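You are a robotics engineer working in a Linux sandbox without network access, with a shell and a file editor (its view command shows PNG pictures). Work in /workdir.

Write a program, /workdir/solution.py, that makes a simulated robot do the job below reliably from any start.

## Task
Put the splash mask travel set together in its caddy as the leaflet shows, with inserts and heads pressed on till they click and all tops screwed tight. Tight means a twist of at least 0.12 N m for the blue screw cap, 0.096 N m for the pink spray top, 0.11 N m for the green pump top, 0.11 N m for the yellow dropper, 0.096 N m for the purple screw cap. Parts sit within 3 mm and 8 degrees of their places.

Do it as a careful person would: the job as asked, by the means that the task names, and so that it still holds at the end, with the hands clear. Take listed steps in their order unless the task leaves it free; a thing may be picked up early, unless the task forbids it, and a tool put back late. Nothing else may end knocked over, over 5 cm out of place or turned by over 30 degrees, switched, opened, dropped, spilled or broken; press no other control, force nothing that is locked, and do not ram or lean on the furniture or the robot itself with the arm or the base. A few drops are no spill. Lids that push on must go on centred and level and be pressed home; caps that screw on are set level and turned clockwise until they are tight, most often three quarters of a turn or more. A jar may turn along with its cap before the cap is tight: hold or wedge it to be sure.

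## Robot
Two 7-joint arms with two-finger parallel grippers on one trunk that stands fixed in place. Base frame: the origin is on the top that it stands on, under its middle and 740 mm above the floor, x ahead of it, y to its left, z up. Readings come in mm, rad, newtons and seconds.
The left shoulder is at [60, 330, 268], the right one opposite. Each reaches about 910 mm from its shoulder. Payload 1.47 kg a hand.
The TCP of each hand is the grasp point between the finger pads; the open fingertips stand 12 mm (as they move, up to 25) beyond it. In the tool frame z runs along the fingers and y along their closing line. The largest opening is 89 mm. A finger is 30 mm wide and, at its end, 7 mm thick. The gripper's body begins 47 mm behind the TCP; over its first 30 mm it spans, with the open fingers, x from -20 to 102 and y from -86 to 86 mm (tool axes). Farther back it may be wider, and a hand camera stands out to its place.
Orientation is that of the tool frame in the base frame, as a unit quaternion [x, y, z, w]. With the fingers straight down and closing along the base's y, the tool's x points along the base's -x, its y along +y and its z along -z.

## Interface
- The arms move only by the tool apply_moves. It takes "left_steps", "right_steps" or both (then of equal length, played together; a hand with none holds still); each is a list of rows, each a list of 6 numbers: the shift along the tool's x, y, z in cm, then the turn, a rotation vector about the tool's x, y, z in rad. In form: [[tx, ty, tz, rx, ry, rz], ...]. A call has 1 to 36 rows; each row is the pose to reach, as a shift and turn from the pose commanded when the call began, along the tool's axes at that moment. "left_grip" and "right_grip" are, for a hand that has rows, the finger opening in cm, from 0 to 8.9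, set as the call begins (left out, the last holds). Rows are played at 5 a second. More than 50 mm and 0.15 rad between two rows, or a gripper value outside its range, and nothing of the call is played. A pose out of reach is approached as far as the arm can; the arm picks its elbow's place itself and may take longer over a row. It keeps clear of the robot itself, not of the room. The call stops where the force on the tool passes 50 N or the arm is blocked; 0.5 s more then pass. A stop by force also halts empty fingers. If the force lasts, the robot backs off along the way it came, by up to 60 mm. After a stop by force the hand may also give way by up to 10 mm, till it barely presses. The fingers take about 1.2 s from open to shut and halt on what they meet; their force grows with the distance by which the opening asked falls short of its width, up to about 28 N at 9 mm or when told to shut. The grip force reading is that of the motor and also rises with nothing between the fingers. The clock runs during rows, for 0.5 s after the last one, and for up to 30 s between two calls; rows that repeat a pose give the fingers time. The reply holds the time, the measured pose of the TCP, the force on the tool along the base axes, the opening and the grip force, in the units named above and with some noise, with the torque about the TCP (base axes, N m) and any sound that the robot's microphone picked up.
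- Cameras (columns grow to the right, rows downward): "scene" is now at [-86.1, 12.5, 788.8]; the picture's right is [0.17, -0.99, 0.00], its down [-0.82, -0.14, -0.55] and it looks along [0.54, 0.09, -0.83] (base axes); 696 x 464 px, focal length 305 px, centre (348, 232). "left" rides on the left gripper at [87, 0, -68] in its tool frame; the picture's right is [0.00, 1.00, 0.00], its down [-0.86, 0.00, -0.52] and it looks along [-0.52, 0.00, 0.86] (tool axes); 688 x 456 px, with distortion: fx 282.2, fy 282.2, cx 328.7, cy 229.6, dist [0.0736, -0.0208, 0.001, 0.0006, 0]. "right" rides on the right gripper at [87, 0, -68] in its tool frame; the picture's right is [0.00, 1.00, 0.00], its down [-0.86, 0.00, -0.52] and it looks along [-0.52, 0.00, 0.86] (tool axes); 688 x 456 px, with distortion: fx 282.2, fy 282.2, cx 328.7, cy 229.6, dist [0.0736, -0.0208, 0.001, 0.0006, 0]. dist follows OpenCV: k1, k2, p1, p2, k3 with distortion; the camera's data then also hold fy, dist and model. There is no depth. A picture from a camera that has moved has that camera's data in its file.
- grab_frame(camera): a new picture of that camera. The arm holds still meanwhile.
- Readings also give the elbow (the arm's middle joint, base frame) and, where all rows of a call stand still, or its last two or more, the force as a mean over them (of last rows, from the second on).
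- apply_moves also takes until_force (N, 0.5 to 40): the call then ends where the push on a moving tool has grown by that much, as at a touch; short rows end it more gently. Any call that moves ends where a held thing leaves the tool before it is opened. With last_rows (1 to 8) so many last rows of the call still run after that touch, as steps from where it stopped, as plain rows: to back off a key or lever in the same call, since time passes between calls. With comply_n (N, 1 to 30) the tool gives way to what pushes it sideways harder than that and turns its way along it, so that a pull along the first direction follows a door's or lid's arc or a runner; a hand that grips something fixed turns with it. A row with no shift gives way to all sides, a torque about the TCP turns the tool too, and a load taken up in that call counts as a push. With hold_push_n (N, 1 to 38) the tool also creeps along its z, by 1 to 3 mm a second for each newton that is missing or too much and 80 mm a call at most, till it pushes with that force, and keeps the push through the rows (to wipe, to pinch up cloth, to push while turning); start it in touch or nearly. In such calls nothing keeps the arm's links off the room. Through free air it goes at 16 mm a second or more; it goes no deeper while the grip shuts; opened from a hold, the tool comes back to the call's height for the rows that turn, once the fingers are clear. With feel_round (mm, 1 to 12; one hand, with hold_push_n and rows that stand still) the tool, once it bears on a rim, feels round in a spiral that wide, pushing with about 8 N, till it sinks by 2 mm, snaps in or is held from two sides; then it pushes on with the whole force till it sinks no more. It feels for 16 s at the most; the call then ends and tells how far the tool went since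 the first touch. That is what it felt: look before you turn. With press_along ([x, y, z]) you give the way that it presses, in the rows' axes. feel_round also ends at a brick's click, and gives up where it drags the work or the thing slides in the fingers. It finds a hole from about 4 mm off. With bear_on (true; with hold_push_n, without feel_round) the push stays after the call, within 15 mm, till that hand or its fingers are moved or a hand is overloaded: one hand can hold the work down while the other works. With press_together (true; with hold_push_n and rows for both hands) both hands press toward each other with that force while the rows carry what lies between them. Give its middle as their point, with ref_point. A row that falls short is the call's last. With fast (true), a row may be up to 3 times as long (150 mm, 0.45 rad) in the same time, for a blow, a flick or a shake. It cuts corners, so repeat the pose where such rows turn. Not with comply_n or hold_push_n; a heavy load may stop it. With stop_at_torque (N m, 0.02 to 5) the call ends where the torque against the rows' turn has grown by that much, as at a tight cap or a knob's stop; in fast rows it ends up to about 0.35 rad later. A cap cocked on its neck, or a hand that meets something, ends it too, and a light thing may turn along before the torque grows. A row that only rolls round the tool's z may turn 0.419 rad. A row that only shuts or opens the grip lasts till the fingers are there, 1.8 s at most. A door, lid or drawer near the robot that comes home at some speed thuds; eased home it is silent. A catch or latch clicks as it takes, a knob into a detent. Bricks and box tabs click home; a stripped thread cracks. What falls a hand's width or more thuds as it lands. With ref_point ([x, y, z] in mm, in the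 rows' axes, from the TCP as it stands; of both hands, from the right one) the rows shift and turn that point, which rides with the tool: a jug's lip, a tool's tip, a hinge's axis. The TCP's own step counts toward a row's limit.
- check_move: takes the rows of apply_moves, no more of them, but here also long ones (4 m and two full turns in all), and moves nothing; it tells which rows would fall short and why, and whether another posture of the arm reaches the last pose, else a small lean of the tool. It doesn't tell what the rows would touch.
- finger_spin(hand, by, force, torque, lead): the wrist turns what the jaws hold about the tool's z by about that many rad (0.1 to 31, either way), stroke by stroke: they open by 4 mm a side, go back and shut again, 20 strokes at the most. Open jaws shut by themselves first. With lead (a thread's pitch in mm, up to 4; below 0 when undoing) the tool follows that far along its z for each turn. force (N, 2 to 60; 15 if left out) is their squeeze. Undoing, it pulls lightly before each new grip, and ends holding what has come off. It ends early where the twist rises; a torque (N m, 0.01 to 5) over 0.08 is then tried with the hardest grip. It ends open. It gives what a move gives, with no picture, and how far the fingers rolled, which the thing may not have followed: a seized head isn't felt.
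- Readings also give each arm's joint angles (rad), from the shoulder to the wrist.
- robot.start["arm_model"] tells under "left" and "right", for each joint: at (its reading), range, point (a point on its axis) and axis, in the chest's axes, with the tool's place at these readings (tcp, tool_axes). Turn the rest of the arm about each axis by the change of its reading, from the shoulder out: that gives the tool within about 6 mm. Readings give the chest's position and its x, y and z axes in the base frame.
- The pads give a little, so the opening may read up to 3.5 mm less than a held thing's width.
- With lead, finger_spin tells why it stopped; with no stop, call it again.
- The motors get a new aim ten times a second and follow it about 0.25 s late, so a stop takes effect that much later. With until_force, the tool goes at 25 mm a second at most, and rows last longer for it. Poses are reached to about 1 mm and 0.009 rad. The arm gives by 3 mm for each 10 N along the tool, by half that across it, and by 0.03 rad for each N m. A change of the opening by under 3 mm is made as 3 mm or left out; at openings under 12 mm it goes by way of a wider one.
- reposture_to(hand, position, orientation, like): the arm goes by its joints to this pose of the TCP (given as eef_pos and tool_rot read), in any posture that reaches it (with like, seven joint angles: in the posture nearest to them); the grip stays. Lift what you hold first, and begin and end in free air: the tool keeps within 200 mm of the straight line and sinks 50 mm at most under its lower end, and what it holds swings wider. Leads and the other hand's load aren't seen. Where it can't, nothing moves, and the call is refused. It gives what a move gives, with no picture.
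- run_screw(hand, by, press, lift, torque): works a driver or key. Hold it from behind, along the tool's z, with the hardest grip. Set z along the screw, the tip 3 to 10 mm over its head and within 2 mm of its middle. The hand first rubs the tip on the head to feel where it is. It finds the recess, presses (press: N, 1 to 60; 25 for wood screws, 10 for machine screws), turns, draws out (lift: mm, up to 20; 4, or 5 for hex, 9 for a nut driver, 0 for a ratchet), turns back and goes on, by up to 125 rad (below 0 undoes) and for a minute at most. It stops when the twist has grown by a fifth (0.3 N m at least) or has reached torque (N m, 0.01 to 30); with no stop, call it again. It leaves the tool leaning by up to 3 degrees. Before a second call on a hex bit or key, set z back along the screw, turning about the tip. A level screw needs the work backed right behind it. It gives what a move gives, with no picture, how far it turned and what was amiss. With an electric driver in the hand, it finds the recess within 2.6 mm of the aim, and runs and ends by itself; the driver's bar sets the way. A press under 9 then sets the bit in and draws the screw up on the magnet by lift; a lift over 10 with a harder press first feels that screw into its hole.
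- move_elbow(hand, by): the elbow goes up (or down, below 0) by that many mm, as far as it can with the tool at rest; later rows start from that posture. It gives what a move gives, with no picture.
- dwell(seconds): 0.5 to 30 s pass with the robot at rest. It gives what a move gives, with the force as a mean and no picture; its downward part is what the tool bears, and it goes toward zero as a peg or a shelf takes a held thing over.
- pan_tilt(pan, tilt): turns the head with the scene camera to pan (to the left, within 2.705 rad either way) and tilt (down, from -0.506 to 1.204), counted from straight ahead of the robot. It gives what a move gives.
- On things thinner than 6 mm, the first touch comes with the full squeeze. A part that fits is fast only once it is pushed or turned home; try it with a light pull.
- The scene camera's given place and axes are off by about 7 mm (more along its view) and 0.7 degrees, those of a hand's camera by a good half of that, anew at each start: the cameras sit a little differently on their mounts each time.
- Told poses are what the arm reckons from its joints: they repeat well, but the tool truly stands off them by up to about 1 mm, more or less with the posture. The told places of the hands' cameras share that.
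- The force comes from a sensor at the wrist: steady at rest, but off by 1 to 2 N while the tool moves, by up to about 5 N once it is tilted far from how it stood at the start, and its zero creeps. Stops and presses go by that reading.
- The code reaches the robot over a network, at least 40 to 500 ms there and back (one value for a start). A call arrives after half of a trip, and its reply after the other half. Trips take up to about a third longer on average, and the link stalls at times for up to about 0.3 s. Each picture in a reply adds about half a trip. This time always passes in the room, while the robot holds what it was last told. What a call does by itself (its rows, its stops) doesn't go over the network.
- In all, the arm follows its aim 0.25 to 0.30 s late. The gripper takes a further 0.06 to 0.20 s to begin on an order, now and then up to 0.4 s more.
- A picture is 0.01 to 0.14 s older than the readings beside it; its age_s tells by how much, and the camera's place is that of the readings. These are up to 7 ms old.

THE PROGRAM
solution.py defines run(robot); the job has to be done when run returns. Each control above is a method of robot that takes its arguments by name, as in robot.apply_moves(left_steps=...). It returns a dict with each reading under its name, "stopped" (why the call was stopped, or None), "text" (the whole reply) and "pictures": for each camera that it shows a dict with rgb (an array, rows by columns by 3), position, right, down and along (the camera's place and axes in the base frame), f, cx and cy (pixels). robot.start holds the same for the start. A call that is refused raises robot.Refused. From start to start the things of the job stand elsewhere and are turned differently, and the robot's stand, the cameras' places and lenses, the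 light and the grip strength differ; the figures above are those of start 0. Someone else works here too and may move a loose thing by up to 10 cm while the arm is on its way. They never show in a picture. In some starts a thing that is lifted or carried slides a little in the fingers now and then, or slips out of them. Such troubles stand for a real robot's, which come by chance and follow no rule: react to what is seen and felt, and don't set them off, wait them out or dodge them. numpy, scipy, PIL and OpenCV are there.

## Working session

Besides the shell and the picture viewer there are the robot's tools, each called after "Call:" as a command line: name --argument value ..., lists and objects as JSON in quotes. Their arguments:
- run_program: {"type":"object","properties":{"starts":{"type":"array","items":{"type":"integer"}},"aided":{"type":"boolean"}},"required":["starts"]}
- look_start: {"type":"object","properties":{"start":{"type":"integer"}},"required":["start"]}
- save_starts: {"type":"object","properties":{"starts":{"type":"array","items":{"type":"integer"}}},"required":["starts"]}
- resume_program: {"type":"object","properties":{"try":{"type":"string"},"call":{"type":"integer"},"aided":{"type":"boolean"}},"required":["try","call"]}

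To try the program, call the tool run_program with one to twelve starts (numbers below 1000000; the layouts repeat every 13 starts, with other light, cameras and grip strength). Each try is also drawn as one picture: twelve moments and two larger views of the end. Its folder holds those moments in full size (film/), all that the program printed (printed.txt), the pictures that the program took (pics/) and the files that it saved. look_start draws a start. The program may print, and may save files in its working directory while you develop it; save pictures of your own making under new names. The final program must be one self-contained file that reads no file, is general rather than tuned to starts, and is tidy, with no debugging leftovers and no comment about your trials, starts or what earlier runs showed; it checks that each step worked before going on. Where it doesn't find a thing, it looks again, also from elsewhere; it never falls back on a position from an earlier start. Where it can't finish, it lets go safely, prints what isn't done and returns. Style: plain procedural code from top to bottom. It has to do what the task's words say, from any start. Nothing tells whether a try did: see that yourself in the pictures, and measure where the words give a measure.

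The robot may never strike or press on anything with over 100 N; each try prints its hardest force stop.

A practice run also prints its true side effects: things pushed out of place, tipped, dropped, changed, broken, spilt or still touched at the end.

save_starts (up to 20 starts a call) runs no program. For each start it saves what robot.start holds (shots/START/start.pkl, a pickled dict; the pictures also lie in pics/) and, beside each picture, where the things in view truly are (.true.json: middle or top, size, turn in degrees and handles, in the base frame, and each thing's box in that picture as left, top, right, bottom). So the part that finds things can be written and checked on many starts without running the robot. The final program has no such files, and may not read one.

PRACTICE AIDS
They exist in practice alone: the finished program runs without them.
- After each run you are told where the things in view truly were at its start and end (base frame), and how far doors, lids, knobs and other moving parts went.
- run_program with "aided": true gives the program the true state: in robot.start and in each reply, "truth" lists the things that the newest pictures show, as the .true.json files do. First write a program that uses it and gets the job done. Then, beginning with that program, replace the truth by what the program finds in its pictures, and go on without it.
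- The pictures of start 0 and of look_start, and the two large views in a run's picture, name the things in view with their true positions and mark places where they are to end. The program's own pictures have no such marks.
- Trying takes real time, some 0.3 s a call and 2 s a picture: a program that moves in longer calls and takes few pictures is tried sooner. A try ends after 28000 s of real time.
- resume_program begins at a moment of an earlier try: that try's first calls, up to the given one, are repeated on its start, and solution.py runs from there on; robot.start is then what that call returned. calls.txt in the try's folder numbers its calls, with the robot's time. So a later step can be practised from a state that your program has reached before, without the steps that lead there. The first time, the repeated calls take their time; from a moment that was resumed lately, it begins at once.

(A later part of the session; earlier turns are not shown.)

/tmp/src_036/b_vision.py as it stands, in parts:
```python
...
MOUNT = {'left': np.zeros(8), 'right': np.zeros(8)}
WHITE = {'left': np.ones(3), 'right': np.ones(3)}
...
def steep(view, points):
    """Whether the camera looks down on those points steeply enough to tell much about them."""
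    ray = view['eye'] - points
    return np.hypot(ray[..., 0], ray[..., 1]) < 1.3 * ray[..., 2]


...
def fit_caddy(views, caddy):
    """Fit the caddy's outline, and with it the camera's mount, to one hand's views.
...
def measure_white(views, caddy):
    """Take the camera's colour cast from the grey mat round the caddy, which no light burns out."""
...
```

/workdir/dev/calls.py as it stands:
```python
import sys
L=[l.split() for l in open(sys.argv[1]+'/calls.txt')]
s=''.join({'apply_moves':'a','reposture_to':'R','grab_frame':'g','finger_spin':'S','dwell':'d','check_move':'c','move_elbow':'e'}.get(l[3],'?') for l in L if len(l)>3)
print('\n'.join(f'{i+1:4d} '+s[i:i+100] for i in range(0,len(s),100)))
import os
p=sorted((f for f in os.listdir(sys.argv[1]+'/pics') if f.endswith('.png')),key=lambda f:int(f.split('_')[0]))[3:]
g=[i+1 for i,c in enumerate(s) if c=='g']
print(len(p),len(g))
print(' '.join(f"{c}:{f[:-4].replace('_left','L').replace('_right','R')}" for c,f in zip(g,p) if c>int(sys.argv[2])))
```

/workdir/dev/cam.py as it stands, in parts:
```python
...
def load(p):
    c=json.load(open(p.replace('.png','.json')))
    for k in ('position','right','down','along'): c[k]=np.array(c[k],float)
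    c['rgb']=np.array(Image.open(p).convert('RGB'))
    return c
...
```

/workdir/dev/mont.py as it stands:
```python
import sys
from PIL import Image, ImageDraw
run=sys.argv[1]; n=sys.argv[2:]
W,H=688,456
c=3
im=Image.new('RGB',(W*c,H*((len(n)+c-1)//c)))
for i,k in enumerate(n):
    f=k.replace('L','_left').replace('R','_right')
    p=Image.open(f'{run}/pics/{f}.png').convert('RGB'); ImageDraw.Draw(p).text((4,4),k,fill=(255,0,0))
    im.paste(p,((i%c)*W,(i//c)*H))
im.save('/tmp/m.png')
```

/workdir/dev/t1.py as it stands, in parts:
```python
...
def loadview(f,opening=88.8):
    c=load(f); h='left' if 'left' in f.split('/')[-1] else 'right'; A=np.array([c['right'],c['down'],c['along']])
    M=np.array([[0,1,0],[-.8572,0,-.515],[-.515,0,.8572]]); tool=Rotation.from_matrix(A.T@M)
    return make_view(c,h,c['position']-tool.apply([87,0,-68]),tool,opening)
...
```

```bash
cd /workdir; python3 dev/calls.py runs/041_start411 385 | cut -c1-900; for s in 400 403 405 406 407 408 410; do echo "== $s"; python3 dev/calls.py runs/041_start$s 9999; done
```

```text
   1 aRaaRRgRgRgRRgRgRgRRgRgRgRgaRRgRgRgRgaRRgRaagaaaaaaaaaaagRagRaagaaaaaaaaaaagRagRaagaaaaaaaaaaaagRagR
 101 aagaaaaaaaaaaagRagRaagaaaaaaaaaaaagaRRgRaagaaaaaRaaaaaaaaaaaaaaRagRaagaaaaaaaaaaaaaRagRaagaaaaaaaaaa
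 201 aaRagRaagaaaaaRaaaaaaaaaaaaaaaaaaaRagRaagaaaaaRaaaaaaaaaaaaaaaaaaRagRaagaaaaaRaaaaaaaaaaaaaaaaRagRaa
 301 gaaaaaRaaaaaaaaaaaaaaaaaaRagRaagaaaaaRaaaaaaaaaaaaaaaaaaaRagRaagaaaaaaaaaaaaRagRaagaaaaaaaaaaaaRagRa
 401 agaaaaaaRaaRgRgRgRRgRgRgRRgRgRgRRgRgRgRRgRgRgRgRgRgRgRgaRRgRgRgRgRgRgRaagaaaaaaaRaRgRgRgRRgRgRgRRgRg
 501 RgRRgRgRgRRgRgRgRgRgRgRgRgRgRgRgRgaRRgRgRgRgRgRaagaaaaaaaRaRgRgRgRRgRgRgRRgRgRgRRgRgRgRRgRgRgRgRgRgR
 601 gRgaRRgRgRgRaagaaaaaaaRaRgRgRgRRgRgRgRRgRgRgRRgRgRgRRgRgRgRgRgRgRgRgaRRgRgRgRaagaaaaaaaRaRgRgRgRRgRg
 701 RgRRgRgRgRRgRgRgRRgRgRgRgRgRgRgRgRgRgRgRgaRRgRgRgRgRgRaagaaaaaaaRaRgRgRgRRgRgRgRRgRgRgRRgRgRgRRgRgRg
 801 RgRgRgRgRgRgRgRgRgaRRgRgRgRgRgRaagaaaaaaaRaRgRgRgRRgRgRgRRgRgRgRRgRgRgRRgRgRgRgRgRgRgRgaRRgRgRgRgRgR
 901 gRaagaaaaaaaRaRgRgRgRRgRgRgRRgRgRgRRgRgRgRRgRgRgRgRgRgRgRgRgRgRgRgaRRgRgRgRgRgRaagaaaaaaaRaRgRgRgRRg
1001 RgRgRRgRgRgRRgRgRgRRgRgRgRgRgRgRgRgaRRgRgRgRaagaaaaaaaRaRgRgRgRRgRgRgRRgRgRgRRgRgRgRRgRgRgRgRgRgRgRg
1101 aRRgRgRgRgRgRgRgRaagaaaaaaaRaRgRgRgRRgRgRgRRgRgRgRRgRgRgRRgRgRgRgRgRgRgRgaRRgRgRgRgRgRgRgRgRaagaaaaa
1201 aRR
354 354
398:446L 402:450L 413:461L 415:463L 417:465L 420:468R 422:470R 424:473R 427:476L 429:478L 431:480L 434:483R 436:485R 438:487R 441:490L 443:492L 445:494L 447:496L 449:499L 451:501L 453:503L 455:505L 459:509R 461:511R 463:514R 465:516R 467:518R 469:520R 473:524R 484:536L 486:538L 488:540L 491:543R 493:545R 495:547R 498:550L 500:552L 502:554L 505:557R 507:559R 509:561R 512:564L 514:566L 516:569L 518:571L 520:573L 522:575L 524:577L 526:579L 528:582L 530:584L 532:586L 534:588L 538:592R 540:594R 542:597R 544:599R 546:601R 550:605R 561:616L 563:618L 565:620L 568:623R 570:626R 572:628R 575:631L 577:633L 579:635L 582:638R 584:640R 586:642R 589:645L 591:647L 593:649L 595:651L 597:654L 599:656L 601:658L 603:660L 607:664R 609:666R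 611:668R 615:672R 626:684L 628:686L 630:688L 633:691R 635:693R 637:695R 640:698L 642:700L 644:702L 647:705R 649:707R 651:709R 654:712L 656:714L 658:716L 660:718L 662:721L 
== 400
   1 aRaRRgRgRgRRgRgRgRRgRgRgRgaRRgRgRgRgaRRgRaagaaaaaaaaaaaagRagRaagaaaaaaaaaaagRagRaagaaaaaaaaaaagRagRa
 101 agaaaaaaaaaaaagRagRaagaaaaaaaaaaaagaRRgRaagaaaaaRaaaaaaaaaaaaaaaaaaaaaaaaaaRagRaagaaaaaaaaaaaaaRagRa
 201 agaaaaaaaaaaaaRagRaagaaaaaRaaaaaaaaaaaaaaaaaaRagRaagaaaaaRaaaaaaaaaaaaaaaaaaaaaaaaaaaaaaaaaaRagRaaga
 301 aaaaRaaaaaaaaaaaaaaaaaaRagRaagaaaaaRaaaaaaaaaaaaaaaaaaaaaaaaaaaaaaaaaaaaaaRagRaagaaaaaRaaaaaaaaaaaaa
 401 aaaaaaaaaaaRagRaagaaaaaaaaaaaaRagRaagaaaaaaaaaaaaRagRaagaaaaaRaaaaaaaaaaaaagagRagRaagaaaaaaaaaaagaR
56 56

== 403
   1 aRaaRRgRgRgRRgRgRgRRgRgRgRgaRRgRgRgRgaRRgRaagaaaaaaaaaaagRagRaagaaaaaaaaaaagRagRaagaaaaaaaaaaaagRagR
 101 aagaaaaaaaaaaaagRagRaagaaaaaaaaaaagaRRgRaagaaaaaRaaaaaaRagRaagaaaaaaaaaaaaaRagRaagaaaaaaaaaaaaaRagRa
 201 agaaaaaRaaaaaaaaaaaaaaaaaaaaaaaaaaaaaaaaaaaaaaRagRaagaaaaaRaaaaaaaaaaaaaaaaaRagRaagaaaaaRaaaaaaaaaaa
 301 aaaaaaaaRagRaagaaaaaRaaaaaaaaaaaaaaaaaaaaaaRagRaagaaaaaRaaaaaaaaaaaaaaaaaaaaRagRaagaaRaaRgRgRgRRgRgR
 401 gRRgRgRgRRgRgRgRRgRgRgRgRgRaagaaaaaRaaaaaaRagRaagaaaaaaaaaaaaRagRaagaaaaaRaaaaagagRagRaagaaaaaaaaaaa
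 501 agaR
74 74

== 405
   1 aRaRRgRgRgRRgRgRgRRgRgRgRgaRRgRgRgRgaRRgRaagaaaaaaaaaaagRagRaagaaaaaaaaaaagRagRaagaaaaaaaaaaaagRagRa
 101 agaaaaaaaaaaagRagRaagaaaaaaaaaaagaRRgRaagaaaaaRaaaaaaRagRaagaaaaaaaaaaaaaRagRaagaaaaaaaaaaaaaRagRaag
 201 aaaaaRaaaaaaaaaaaaaaaaaaaaaaaaaaaaaaaaaaaRagRaagaaaaaRaaaaaaaaaaaaaaaaaaaaaaaaaaaaaaRagRaagaaaaaRaaa
 301 aaaaaaaaaaaaaaaaaaaaaaaaaaaaaaRagRaagaaaaaRaaaaaaaaaaaaaaaaaaaaaaaaaaaaaaaaaaRagRaagaaaaaRaaaaaaaaaa
 401 aaaaaaaaaaaaaaaaaaaaaaRagRaagaaaaaaaaaaaaRagRaagaaaaaaaaaaaaRagRaagaaaaaRaaaaagagRagRaagaaaaaaaaaaag
 501 aR
56 56

== 406
   1 aRaRRgRgRgRRgRgRgRRgRgRgRgaRRgRgRgRgaRRgRaagaaaaaaaaaaagRagRaagaaaaaaaaaaagRagRaagaaaaaaaaaaagRagRaa
 101 gaaaaaaaaaaaaaaaagRagRaagaaaaaaaaaaagaRRgRaagaaaaaRaaaaaaaaaaaaaaRagRaagaaaaaaaaaaaaaRagRaagaaaaaaaa
 201 aaaaRagRaagaaaaaRaaaaaaaaaaaaaaaaaaaaaaaaaaaaaaaaaaaaaaRagRaagaaaaaRaaaaaaaaaaaaaaaaaRagRaagaaaaaRaa
 301 aaaaaaaaaaaaaaRagRaagaaaaaRaaaaaaaaaaaaaaaaaaaaaaaaaaaaaaaRagRaagaaaaaRaaaaaaaaaaaaaaaaaaRagRaagaaaa
 401 aaaaaaaaRagRaagaaaaaaaaaaaaRagRaagaaaaaRaaaaagagRagRaagaaaaaaaaaaaagaR
56 56

== 407
   1 aRaRRgRgRgRRgRgRgRRgRgRgRgaRRgRgRgRgaRRgRaagaaaaaaaaaaaagRagRaagaaaaaaaaaaaagRagRaagaaaaaaaaaaaagRag
 101 RaagaaaaaaaaaaagRagRaagaaaaaaaaaaagaRRgRaagaaaaaRaaaaaaRagRaagaaaaaaaaaaaaaRagRaagaaaaaaaaaaaaRagRaa
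 201 gaaaaaRaaaaaaaaaaaaaaaaaaRagRaagaaaaaRaaaaaaaaaaaaaaaaaaRagRaagaaaaaaRaaRgRgRgRRgRgRgRRgRgRgRRgRgRgR
 301 RgRgRgRgRgRaagaaaaaRaaaaaaaaaaaaaaaaRagRaagaaaaaRaaaaaaaaaaaaaaaaaaaRagRaagaaaaaRaaaaaaaaaaaaaaaaaaR
 401 agRaagaaaaaaaaaaaaRagRaagaaaaaaaaaaaaRagRaagaaaaaRaaaaagagRagRaagaaaaaaaaaaagaR
74 74

== 408
   1 aRaaRRgRgRgRRgRgRgRRgRgRgRgaRRgRgRgRgaRRgRaagaaaaaaaaaaagRagRaagaaaaaaaaaaagRagRaagaaaaaaaaaaaagRagR
 101 aagaaaaaaaaaaagRagRaagaaaaaaaaaaaagaRRgRaagaaaaaRaaaaaaaaaaaaaaaRagRaagaaaaaaaaaaaaaRagRaagaaaaaaaaa
 201 aaaRagRaagaaaaaRaaaaaaaaaaaaaaaaaaaaaaaaaaaaaaaaaaaaRagRaagaaaaaRaaaaaaaaaaaaaaaaaaRagRaagaaaaaRaaaa
 301 aaaaaaaaaaaaRagRaagaaaaaRaaaaaaaaaaaaaaaaaaaaaaaaRagRaagaaaaaRaaaaaaaaaaaaaaaaaRagRaagaaaaaaaaaaaaRa
 401 gRaagaaRaaRgRgRgRRgRgRgRRgRgRgRRgRgRgRRgRgRgRgRgRaagaaaaaaaaaaaaRagRaagaaaaaRaaaaagagRagRaagaaaaaaaa
 501 aaagaR
74 74

== 410
   1 aRaRRgRgRgRRgRgRgRRgRgRgRgaRRgRgRgRgaRRgRaagaaaaaaaaaaagRagRaagaaaaaaaaaaagRagRaagaaaaaaaaaaagRagRaa
 101 gaaaaaaaaaaagRagRaagaaaRaRgRgRgRRgRgRgRRgRgRgRRgRgRgRRgRgRgRgRgRgRgRgaRRgRgRgRgaRRgRgRgRgaRRgRgRgRga
 201 RRgRaagaaaaaaaaaaagaRRgRaagaaaaaRaaaaaaaRagRaagaaaaaaaaaaaaaRagRaagaaaaaaaaaaaaaaaaaaaaRagRaagaaaaaR
 301 aaaaaaaaaaaaaaaaaaRagRaagaaaaaRaaaaaaaaaaaaaaaaRagRaagaaaaaRaaaaaaaaaaaaaaaaaaaaaaaaaaaaaaaaRagRaaga
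 401 aaaaRaaaaaaaaaaaaaaaaaaRagRaagaaaaaRaaaaaaaaaaaaaaaaaaaRagRaagaaaaaaaaaaaaaRagRaagaaaaaaaaaaaaaRagRa
 501 agaaaaaRaaaaagagRagRaagaaaaaaaaaaaagaR
90 90
```

```bash
cd /workdir; sed -n 396,412p runs/041_start411/calls.txt; sed -n 470,483p runs/041_start411/calls.txt; python3 dev/mont.py runs/041_start411 446L 450L 465L 492L 520R 524R
```

```text
396 676.6 s reposture_to
397 677.6 s apply_moves
398 677.8 s grab_frame
399 679.3 s reposture_to
400 680.6 s apply_moves
401 682.0 s apply_moves
402 682.2 s grab_frame
403 683.2 s apply_moves
404 684.9 s apply_moves
405 686.1 s apply_moves
406 687.4 s apply_moves
407 688.5 s apply_moves
408 689.6 s apply_moves
409 692.3 s reposture_to
410 694.1 s apply_moves
411 696.0 s apply_moves
412 697.6 s reposture_to
470 839.1 s reposture_to
471 841.0 s apply_moves
472 844.3 s apply_moves
473 844.4 s grab_frame
474 845.3 s apply_moves
475 847.4 s apply_moves
476 848.7 s apply_moves
477 850.0 s apply_moves
478 851.3 s apply_moves
479 852.1 s apply_moves
480 853.2 s apply_moves
481 855.0 s reposture_to
482 856.9 s apply_moves
483 859.2 s reposture_to
```

View /tmp/m.png

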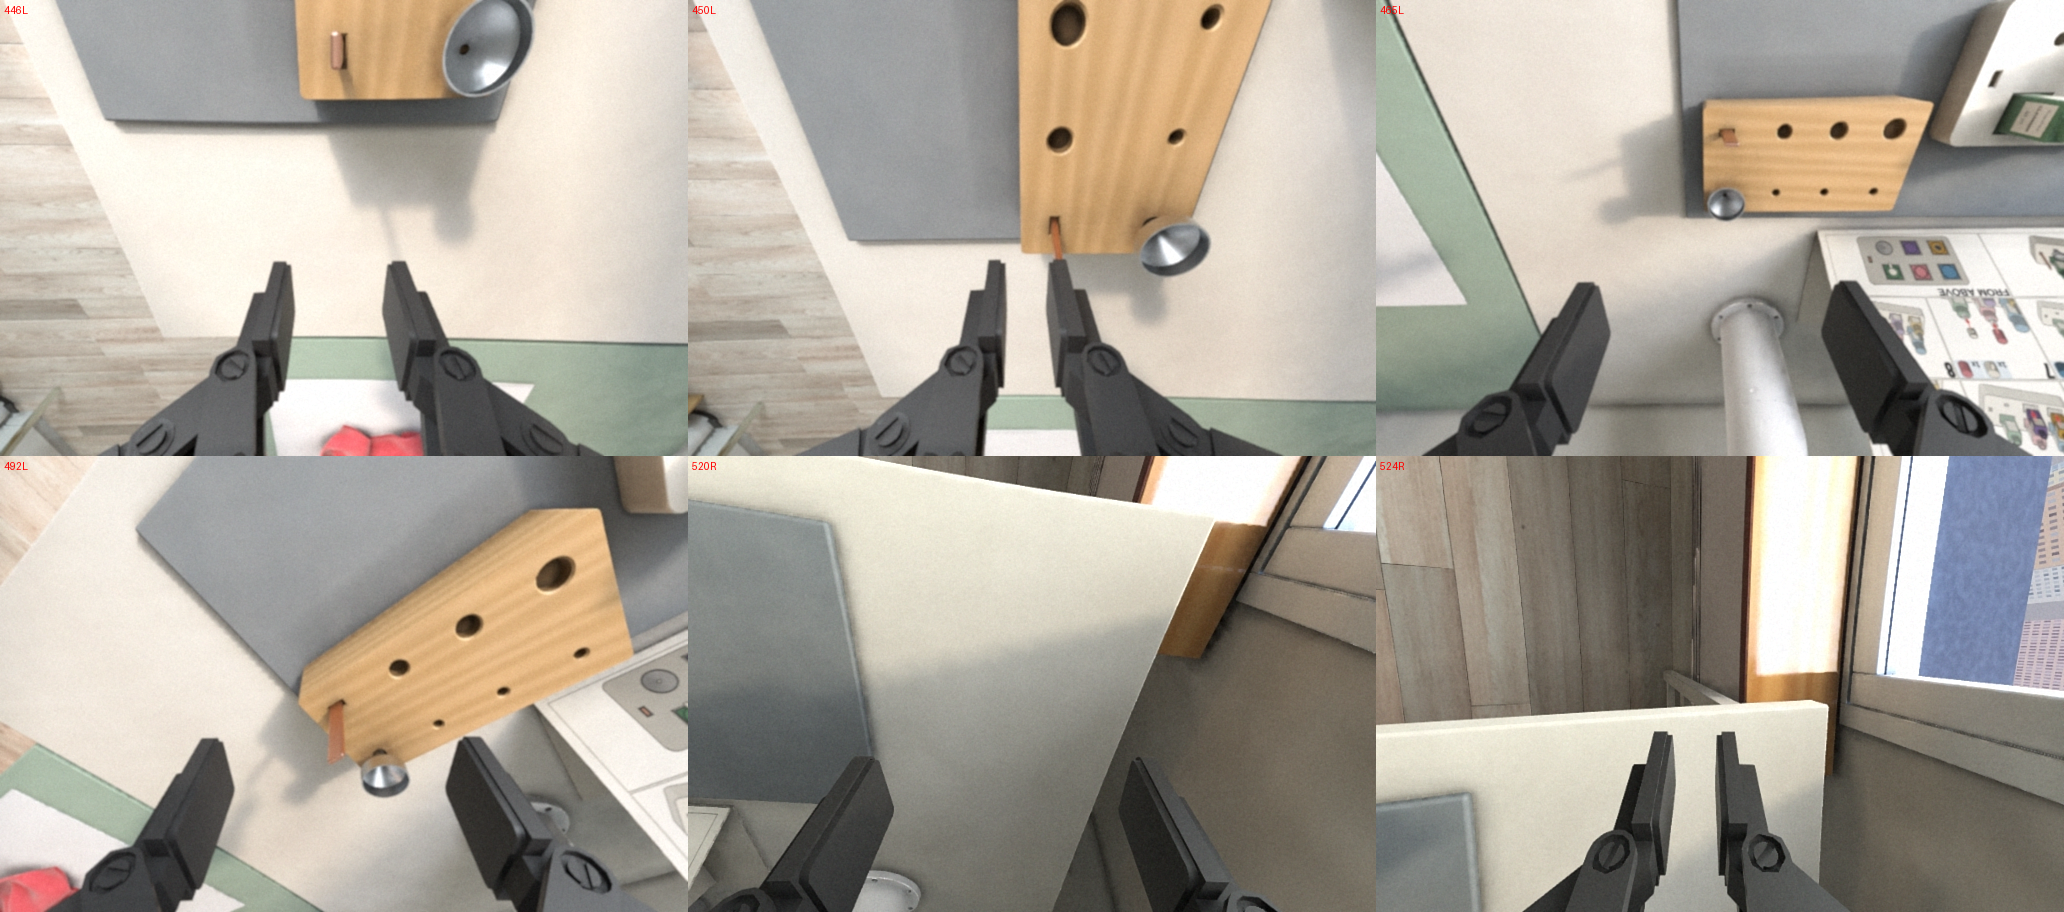

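```bash
cd /workdir; cat dev/base.py; echo ------; cat dev/t33.py; echo ------; cat dev/sp.py; cat dev/sp.sh; echo -----; cat runs/041_start411/pics/446_left.json; ls runs/041_start411/pics | sed -n 1,70p | grep png | tr '\n' ' '; nproc
```

```text
import numpy as np, os, sys, time
T0=time.time()
from scipy.spatial.transform import Rotation as Rot
np.set_printoptions(precision=2,suppress=True,linewidth=160)
S={}
SG={'left':1,'right':-1}
def down(yaw=0.0, pitch=0.0):
    return Rot.from_euler('z',yaw,degrees=True)*Rot.from_quat([0,1,0,0])*Rot.from_euler('y',-pitch,degrees=True)
def pose(h):
    r=S['r']; return np.array(r[h+'_eef_pos'],float), Rot.from_quat(r[h+'_tool_rot'])
def extra(r):
    return [l for l in r['text'].split('\n') if not l.startswith(('time','left_','right_','chest','head','truth')) and 'joints allow' not in l]
def rep(r,h,tag=''):
    print(tag,r['time'],round(time.time()-T0),h[0],r[h+'_eef_pos'],'F',r[h+'_force'],'T',r[h+'_torque'],'op',r[h+'_opening'],'gf',r[h+'_grip_force'],[e[:150] for e in extra(r)] or '')
def rows_to(h,p,R,step=40,ang=0.13,n=None):
    p0,R0=pose(h)
    d=R0.inv().apply(np.array(p,float)-p0); w=(R0.inv()*R).as_rotvec()
    n=n or int(max(1,np.ceil(np.linalg.norm(d)/step),np.ceil(np.linalg.norm(w)/ang)))
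    return [list(d*(i+1)/n/10)+list(w*(i+1)/n) for i in range(n)]
def rows(h,rw,grip=None,tag='',**kw):
    a={h+'_steps':[[float(x) for x in r] for r in rw]}
    if grip is not None: a[h+'_grip']=grip/10
    S['r']=S['robot'].apply_moves(**a,**kw)
    if tag: rep(S['r'],h,tag)
    return S['r']
def go(h,p,R=None,grip=None,step=40,hold=0,tag='',**kw):
    R=R if R is not None else pose(h)[1]
    rw=rows_to(h,p,R,step); rw+= [rw[-1]]*hold
    r=rows(h,rw,grip,tag,**kw)
    if not tag and extra(r): rep(r,h,'!!')
    return r
def fine(h,p,R=None,tag='',**kw):
    go(h,p,R,hold=1,**kw); return go(h,p,R,tag=tag)
def grip(h,w,tag=''):
    return rows(h,[[0]*6],w,tag)
def call(name,**kw):
    r=getattr(S['robot'],name)(**kw)
    if 'left_eef_pos' in r: S['r']=r
    return r
def init(robot):
    S['robot']=robot; S['r']=robot.start
def settle(h,p,yaw,pitch=0):
    az=-SG[h]*np.arctan2(p[1]-330*SG[h],p[0]-60)
    like=[0.9,-0.2,az-0.9,2.1,0,1.2,az-np.pi+SG[h]*np.radians(yaw)]
    r=call('reposture_to',hand=h,position=list(map(float,p)),orientation=[float(v) for v in down(yaw,pitch).as_quat()],like=[float(v) for v in like])
    print('repost',r['time'],round(time.time()-T0),r[h+'_eef_pos'],r[h+'_joint angles'],r[h+'_elbow'],extra(r) or '')
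def shot(h,names=()):
    r=call('grab_frame',camera=h)
    for t in r.get('truth',[]):
        if any(n in t['name'] for n in names): print('   ',t['name'],t['centre'],t['yaw'],t['tilt'],t['foot_top_z'])
    return r
def tip(w): return np.sqrt(55**2-(w/2-9)**2)-29.9
def turnto(h,p,yaw0,yaw1):
    n=int(np.ceil(abs(yaw1-yaw0)/120)) or 1
    p0=pose(h)[0]
    for i in range(1,n+1): go(h,p0+(np.array(p)-p0)*i/n,down(yaw0+(yaw1-yaw0)*i/n))
def press(h,name):
    for f in (15,22,29,36):
        r=rows(h,[[0]*6]*5,hold_push_n=f,tag='press%d'%f)
        if 'heard' in r['text']: break
    rows(h,[[0]*6],tag='rest')
def pick(h,p,zt,w,yaw,zc,name):
    z=zt+tip(w); R=down(yaw)
    settle(h,[*p,zc],yaw)
    go(h,[*p,z+15],R,grip=w+10); go(h,[*p,z],R,step=10)
    grip(h,0,'grip '+name)
    go(h,[*p,zc],R)
    return z
def release(h,w,q,zc):
    F=S['r'][h+'_force'][2]
    if F>3: rows(h,[[0,0,-F*0.06,0,0,0]],tag='unload')
    grip(h,w+10); go(h,[*q,zc])
class Spy:
    def __init__(s,robot): s.r=robot; s.start=robot.start; s.T={}; s.held=None; s.hand=None; s.off=None; s.n=0; s.see(robot.start); s.last=robot.start
    def see(s,r):
        if 'left_eef_pos' in r: s.last=r
        for t in r.get('truth',[]):
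            n=t['name']; c=np.array(t['centre']); o=s.T.get(n)
            if n==s.held:
                h=s.hand; R=Rot.from_quat(s.last[h+'_tool_rot']); off=R.inv().apply(c-np.array(s.last[h+'_eef_pos']))
                if s.off is None or np.linalg.norm(off-s.off[0])>1.9 or abs(t['tilt']-s.off[1])>2:
                    print('HELD',s.n,s.last['time'],n,off,'tilt',t['tilt'],'yaw',t['yaw'],'at',c,'op',s.last[h+'_opening']); s.off=(off,t['tilt'])
            elif o is not None and (np.linalg.norm(c-o['centre'])>2.5 or abs(t['tilt']-o['tilt'])>3):
                print('MOVED',s.n,s.last['time'],n,o['centre'],'->',c,'yaw',t['yaw'],'tilt',t['tilt'],'L',s.last['left_eef_pos'],'R',s.last['right_eef_pos'])
            s.T[n]=t
    def __getattr__(s,name):
        if name=='Refused': return s.r.Refused
        def f(**kw):
            r=getattr(s.r,name)(**kw); s.n+=1; s.see(r); return r
        return f
------
from t20 import *
ims=[]
for c in D:
    if (c['run'][-2:],c['n']) in (('36',499),('41',639),('32',493)):
        K=setup(c); V=views(c['pics'],K); part=PARTS[c['name']]; print(c['name'],c['true'],c['spot'],patch_middle(V,whole(part),c['spot']),WHITE)
        for v in V:
            ims.append(crop(v,c['true'][:3],48,2)); ims.append(crop(dict(v,rgb=np.nan_to_num(likeness(v,part['colour']),nan=.3)*255),c['true'][:3],48,2))
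sheet(ims,W=1540)
------
import re,glob,sys
for v in 'ABCD':
    print(v)
    for d in sorted(glob.glob(f'/workdir/runs/{sys.argv[1]}_start*')):
        o=[]
        for l in open(d+'/log.txt'):
            m=re.match(r'EV SP (\w) (\S+) F \[(.*?)\] seen \[(.*?)\] true \[(.*?)\] (\d+)',l)
            if m and m[1]==v: o.append('%+.1f/t%s'%(float(m[4].split()[1]),m[6]))
        print('  ',' '.join(o))
awk '/===== spatula/{f=1} /===== funnel/{f=0} f' runs/$1/log.txt | grep -E "^EV (DROP|INHAND|LOWERED|RESULT|NOTRAVEL|REFUSED)|> (look_again|fit_any_way|choose_grip|close_on|hand_over|stands_there|put_down)" | sed -E 's/array\(//g; s/np\.[a-zA-Z0-9_]*//g; s/ cpu.*//; s/\.0([],) ])/\1/g; s/[()]//g; s/  +/ /g; s/, /,/g' | cut -c1-150
-----
{"position": [405.4, 381.9, 243.7], "right": [-1.0, 0.001, -0.0042], "down": [-0.0014, 0.8537, 0.5208], "along": [0.0041, 0.5208, -0.8537], "f": 282.2, "cx": 328.7, "cy": 229.6, "fy": 282.2, "dist": [0.0736, -0.0208, 0.001, 0.0006, 0], "model": "radial", "age_s": 0.048}000_left.png 000_right.png 000_scene.png 009_left.png 011_left.png 013_left.png 017_right.png 019_right.png 021_right.png 025_left.png 028_left.png 030_left.png 033_left.png 038_right.png 041_right.png 043_right.png 046_right.png 052_right.png 057_right.png 071_right.png 075_right.png 080_right.png 095_right.png 098_right.png 1000_left.png 1003_right.png 1005_right.png 1007_right.png 1010_left.png 1012_left.png 1014_left.png 1016_left.png 1019_left.png 1021_left.png 1023_left.png 2
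```

```bash
cd /workdir; ls runs | sed 's/_start.*//' | uniq -c | tr '\n' ' '
```

```text
      1 002       1 003       1 004       1 005       1 006       1 007       1 008       1 009       6 010       3 011       1 012       8 013       6 014       3 015       1 016       1 017       8 018       6 019      10 020       6 021      12 022       3 023       2 024       2 025       2 026       2 027      12 028      12 029       1 030       1 031       1 032       1 033       1 034       8 035      12 036       1 037       1 038       1 039       1 040      12 041 
```

```bash
cd /workdir/dev; cat t20.py; echo ----; ls -lt | head -20; grep -l "def setup\|def view" *.py; python3 -c "import os;print(os.cpu_count(), len(os.sched_getaffinity(0)))"; free -g | head -2
```

```text
from t6 import *
D=pickle.load(open('/workdir/dev/fallen.pkl','rb'))
def setup(c):
    MOUNT.update(c['mount']); WHITE.update(c['white']); caddy=c['cal']['left']; dy=round((caddy[1]-40)/100)*100; known=[]; names=list(PARTS)
    for i,n in enumerate(names):
        p=PARTS[n]
        if n==c['name'] or n in c['failed']: continue
        if i<names.index(c['name']): pl,at=on_caddy(caddy,complex(*p['spot']),float(p['seat'])),turn([0,0,p.get('heading',0)])
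        else: pl,at=np.r_[np.array(TRUE[n])+[6.75*(n=='white pump head'),dy],p['rest']],turn([0,0,{'spatula':90,'white pump head':-90}.get(n,0)])
        known+=[pl+at.apply(q) for q in p['body']+p['other']]
    return known
def views(ps,known): return [dict(loadview(p['f'],p['op']),known=known) for p in ps]
def crop(v,pt,r=50,sc=2):
    uv=project(v,np.array(pt,float)).astype(int); im=np.pad(v['rgb'],((r,r),(r,r),(0,0)))
    if not(0<=uv[0]<688 and 0<=uv[1]<456): return np.zeros((2*r*sc,2*r*sc,3),np.uint8)
    return cv2.resize(im[uv[1]:uv[1]+2*r,uv[0]:uv[0]+2*r].astype(np.uint8),None,fx=sc,fy=sc,interpolation=cv2.INTER_CUBIC)
if __name__=='__main__':
    ims=[]
    for c in D:
        if (c['name']=='funnel' and c['k']==0) or (c['run'][-2:],c['n']) in (('40',168),('37',132),('41',112)):
            K=setup(c); print(c['run'],c['n'],c['name'],c['true'],c['spot'])
            if c['name']=='funnel':
                V=views(c['surv'],K); V.sort(key=lambda v:np.linalg.norm(v['eye'][:2]-c['true'][:2])); ims+=[crop(v,c['true'][:3],33,3) for v in V[:4]]
            else: ims+=[crop(v,c['true'][:3],99,1) for v in views(c['pics'],K)]
    sheet(ims,W=1590)
----
total 13508
-rw-r--r-- 1 agent agent     333 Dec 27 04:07 sp.sh
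-rw-r--r-- 1 agent agent    1760 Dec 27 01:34 x_spat4.py
-rw-r--r-- 1 agent agent    1746 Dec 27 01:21 x_touch.py
-rw-r--r-- 1 agent agent     374 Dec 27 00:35 mont.py
-rw-r--r-- 1 agent agent     610 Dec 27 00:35 calls.py
-rw-r--r-- 1 agent agent    1107 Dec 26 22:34 x_spat2.py
-rw-r--r-- 1 agent agent    1106 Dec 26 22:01 x_spat3.py
-rw-r--r-- 1 agent agent     378 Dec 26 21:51 sp.py
-rw-r--r-- 1 agent agent    1554 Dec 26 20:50 x_spat.py
-rw-r--r-- 1 agent agent     732 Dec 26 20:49 t32.py
-rw-r--r-- 1 agent agent     859 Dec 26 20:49 t31.py
-rw-r--r-- 1 agent agent   15778 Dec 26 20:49 head.pkl
-rw-r--r-- 1 agent agent     577 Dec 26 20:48 t30.py
-rw-r--r-- 1 agent agent    1439 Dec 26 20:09 rec.py
-rw-r--r-- 1 agent agent    2749 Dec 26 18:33 x_inject.py
-rw-r--r-- 1 agent agent    1009 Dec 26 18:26 t21.py
-rw-r--r-- 1 agent agent     444 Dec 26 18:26 t33.py
-rw-r--r-- 1 agent agent    1061 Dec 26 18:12 t29.py
-rw-r--r-- 1 agent agent     731 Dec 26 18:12 t28.py
t15.py
t20.py
t31.py
2 2
               total        used        free      shared  buff/cache   available
Mem:               3           0           3           0           0           3
```

```bash
cd /workdir/dev; cat t6.py | head -40; echo ---; grep -n "def loadview" -A14 *.py | head -40; grep -n "def sheet" -A10 *.py | head -14; cat t31.py
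```

```text
from t1 import *
import re
def runinfo(run):
    L=open(f'/workdir/runs/{run}/log.txt').read().split('\n'); F=sorted(glob.glob(f'/workdir/runs/{run}/pics/*.png'),key=lambda f:int(f.split('/')[-1].split('_')[0]))[3:]
    pics=[];cur=None;op={'l':88.8,'r':88.8};cal={};k=0
    for l in L:
        if l.startswith('====='): cur=l[6:]
        m=re.match(r'\d+ [\d.]+ \w+ (\w) .* op ([\d.]+)',l)
        if m: op[m[1]]=float(m[2])
        m=re.match(r"(\d+) PIC .*'(left|right)'",l)
        if m: pics.append(dict(n=int(m[1]),h=m[2],op=op[m[2][0]],name=cur,f=F[k])); k+=1
    for h in MOUNT:
        MOUNT[h]=np.zeros(8); V=[loadview(p['f']) for p in pics if p['name'] is None and p['h']==h]
        c0=[443,-60 if int(run.split('start')[1])%13 in (1,7,9) else 40,0]
        V=[v for v in V if steep(v,np.r_[c0[:2],40])]
        cal[h],_=fit_caddy(V,np.array(c0,float)); measure_white(V,cal[h])
    return pics,cal
if __name__=='__main__':
  for run in sys.argv[1:]:
    pics,cal=runinfo(run); print(run,cal); ims=[]
    for p in pics:
        if p['name'] and abs(p['op']-PARTS[p['name']]['width'])<2:
            v=loadview(p['f'],p['op']); part=PARTS[p['name']]; h=p['h']
            c,q=fit_caddy([v],cal[h],False)
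            tcp_over=part['grip']+fingertip(part['width']); place=v['tcp']+v['tool'].apply([0,0,tcp_over])
            att=v['tool']*turn([0,180,0])*turn([0,0,180])
            a,t=refine([v],part,place,att,[3,3,0,0,0,5 if part['turns'] else 0],v['tool'])
            a2,t2=refine([v],part,place,att,[3,3,5,0,0,0],v['tool'])
            ims.append(draw(v,part,a,t,sc=2,pad=8))
            B=part['colour']+' bottle'; s=''
            if B in PARTS and part['how']!='stand':
                b0=on_caddy(cal[h],complex(*part['spot']),16.); b,ba=refine([v],PARTS[B],b0,turn([0,0,0]),[2,2,0,0,0,3]); s=(b-b0)[:2]
            print('%-18s'%p['name'],'caddy',c-cal[h],'%.2f'%q,'inhand',v['tool'].inv().apply(a-place)[:2],'free z',v['tool'].inv().apply(a2-place),'bottle',s)
    sheet(ims)
---
t1.py:6:def loadview(f,opening=88.8):
t1.py-7-    c=load(f); h='left' if 'left' in f.split('/')[-1] else 'right'; A=np.array([c['right'],c['down'],c['along']])
t1.py-8-    M=np.array([[0,1,0],[-.8572,0,-.515],[-.515,0,.8572]]); tool=Rotation.from_matrix(A.T@M)
t1.py-9-    return make_view(c,h,c['position']-tool.apply([87,0,-68]),tool,opening)
t1.py-10-def files(run,h): return sorted(glob.glob(f'/workdir/runs/{run}/pics/*_{h}.png'))
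t1.py-11-def draw(v,part,place,att,sc=3,pad=25):
t1.py-12-    P,N=silhouette(v,part,place,att); uv=project(v,P); lo=np.maximum(uv.min(0)-pad,0).astype(int); hi=(uv.max(0)+pad).astype(int)
t1.py-13-    im=v['rgb'].copy(); im[masked(v)]*=[1,.6,.6]
t1.py-14-    im=cv2.resize(im[lo[1]:hi[1],lo[0]:hi[0]].astype(np.uint8),None,fx=sc,fy=sc,interpolation=cv2.INTER_CUBIC)
t1.py-15-    for p in (uv-lo+.5)*sc-.5: cv2.circle(im,tuple(np.round(p).astype(int).tolist()),1,(255,0,0),-1)
t1.py-16-    return im
t1.py-17-def sheet(ims,out='/tmp/m.png',W=1500):
t1.py-18-    x=y=h=0; C=np.zeros((3000,W,3),np.uint8)
t1.py-19-    for i in ims:
t1.py-20-        i=i[:,:W]
t1.py:17:def sheet(ims,out='/tmp/m.png',W=1500):
t1.py-18-    x=y=h=0; C=np.zeros((3000,W,3),np.uint8)
t1.py-19-    for i in ims:
t1.py-20-        i=i[:,:W]
t1.py-21-        if x+i.shape[1]>W: x=0;y+=h;h=0
t1.py-22-        C[y:y+i.shape[0],x:x+i.shape[1]]=i; x+=i.shape[1]; h=max(h,i.shape[0])
t1.py-23-    cv2.imwrite(out,C[:y+h,:,::-1])
t1.py-24-TRUE={'green bottle':(503,-220),'pink bottle':(383,-280),'blue bottle':(503,-150),'purple bottle':(383,-210),'yellow bottle':(383,-140),'purple ball insert':(405,326),'yellow wiper':(405,274),'blue reducer':(405,222),
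t1.py-25-'green pump top':(341,274),'pink spray top':(341,222),'purple screw cap':(508,270),'yellow dropper':(341,326),'blue screw cap':(508,210),'white pump head':(508,390),'pink hood':(508,330),'spatula':(407,382),'funnel':(341,382)}
t1.py-26-if __name__=='__main__':
t1.py-27-    cal={}
from t1 import *
S=pickle.load(open('head.pkl','rb')); part=PARTS['white pump head']; ims=[]
def views(run):
    s=S[run]; MOUNT.update(s['mount']); WHITE.update(s['white']); return [loadview(p['f'],p['op']) for p in s['pics']]
if __name__=='__main__':
  for run in S:
    V=views(run); dy=-100 if int(run.split('start')[1])%13 in (1,7,9) else 0
    pl=np.array([508+6.75,390+dy,8.])+np.r_[S[run]['cal']['left'][:2]-[443,40+dy],0]; at=turn(-90*Z)
    p1,a1=refine(V[:1],part,pl,at,[5,5,0,0,0,10]); p2,a2=refine(V,part,p1,a1,[5,5,0,0,0,10]); p3,a3=refine(V,part,p1,a1,[5,5,0,0,0,0])
    print(run,(p1-pl)[:2],'%.1f'%a1.as_rotvec(degrees=True)[2],(p2-pl)[:2],'%.1f'%a2.as_rotvec(degrees=True)[2],(p3-pl)[:2])
    if run in('022_start58','022_start61','020_start48','022_start66'): ims+=[draw(V[0],part,p1,a1,6,8),draw(V[1],part,p3,a3,4,10)]
  sheet(ims,W=1500)
```

```bash
cd /workdir/dev; sed -n 1,5p t1.py; cat > u0.py <<'E'
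# dataset: calibration + the spatula's two pick views, for all plain unaided runs
from t1 import *
import glob, pickle, os
def pics(run): return sorted(glob.glob(f'/workdir/runs/{run}/pics/*.png'),key=lambda f:int(f.split('/')[-1].split('_')[0]))[3:]
def dy_of(run): return -100 if int(run.split('start')[1])%13 in (1,7,9) else 0
if __name__=='__main__':
    out={}
    for d in sorted(glob.glob('/workdir/runs/0*_start*')):
        run=d.split('/')[-1]
        if run[:3] not in ('020','022','028','029','036','041'): continue
        F=pics(run); dy=dy_of(run); e=dict(surv=F[:6],mount={},white={},cal={},dy=dy)
        for h in ('left','right'):
            MOUNT[h]=np.zeros(8); V=[loadview(f) for f in F[:14] if h in f.split('/')[-1]]
            c0=np.array([443,40+dy,0.]); V=[v for v in V if steep(v,np.r_[c0[:2],40])]
            e['cal'][h],q=fit_caddy(V,c0); measure_white(V,e['cal'][h]); e['mount'][h]=MOUNT[h].copy(); e['white'][h]=WHITE[h].copy()
        for i,f in enumerate(F[14:],14):
            c=json.load(open(f[:-4]+'.json')); p=c['position']
            if 'left' in f and abs(p[0]-407)<20 and abs(p[1]-382-dy)<20 and 225<p[2]<260 and abs(c['right'][0])>.9 and 'pick' not in e and i>40: e['pick']=F[i:i+2]
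        out[run]=e; print(run,e['cal']['left'],e['white']['left'],[f.split('/')[-1] for f in e.get('pick',[])],flush=True)
    pickle.dump(out,open('u0.pkl','wb'))
E
time python3 u0.py > /tmp/u0.txt 2>&1; tail -5 /tmp/u0.txt; grep -c png /tmp/u0.txt; wc -l /tmp/u0.txt
```

```text
import sys,glob,pickle,time
exec(open('/workdir/src/a_head.py').read()); exec(open('/workdir/src/b_vision.py').read())
from cam import load
DEV={}
np.set_printoptions(precision=2,suppress=True,linewidth=170)
Traceback (most recent call last):
  File "/workdir/dev/u0.py", line 17, in <module>
    c=json.load(open(f[:-4]+'.json')); p=c['position']
      ^^^^
NameError: name 'json' is not defined. Did you forget to import 'json'?
0
5 /tmp/u0.txt
real	0m1.422s
user	0m1.841s
sys	0m0.155s
```

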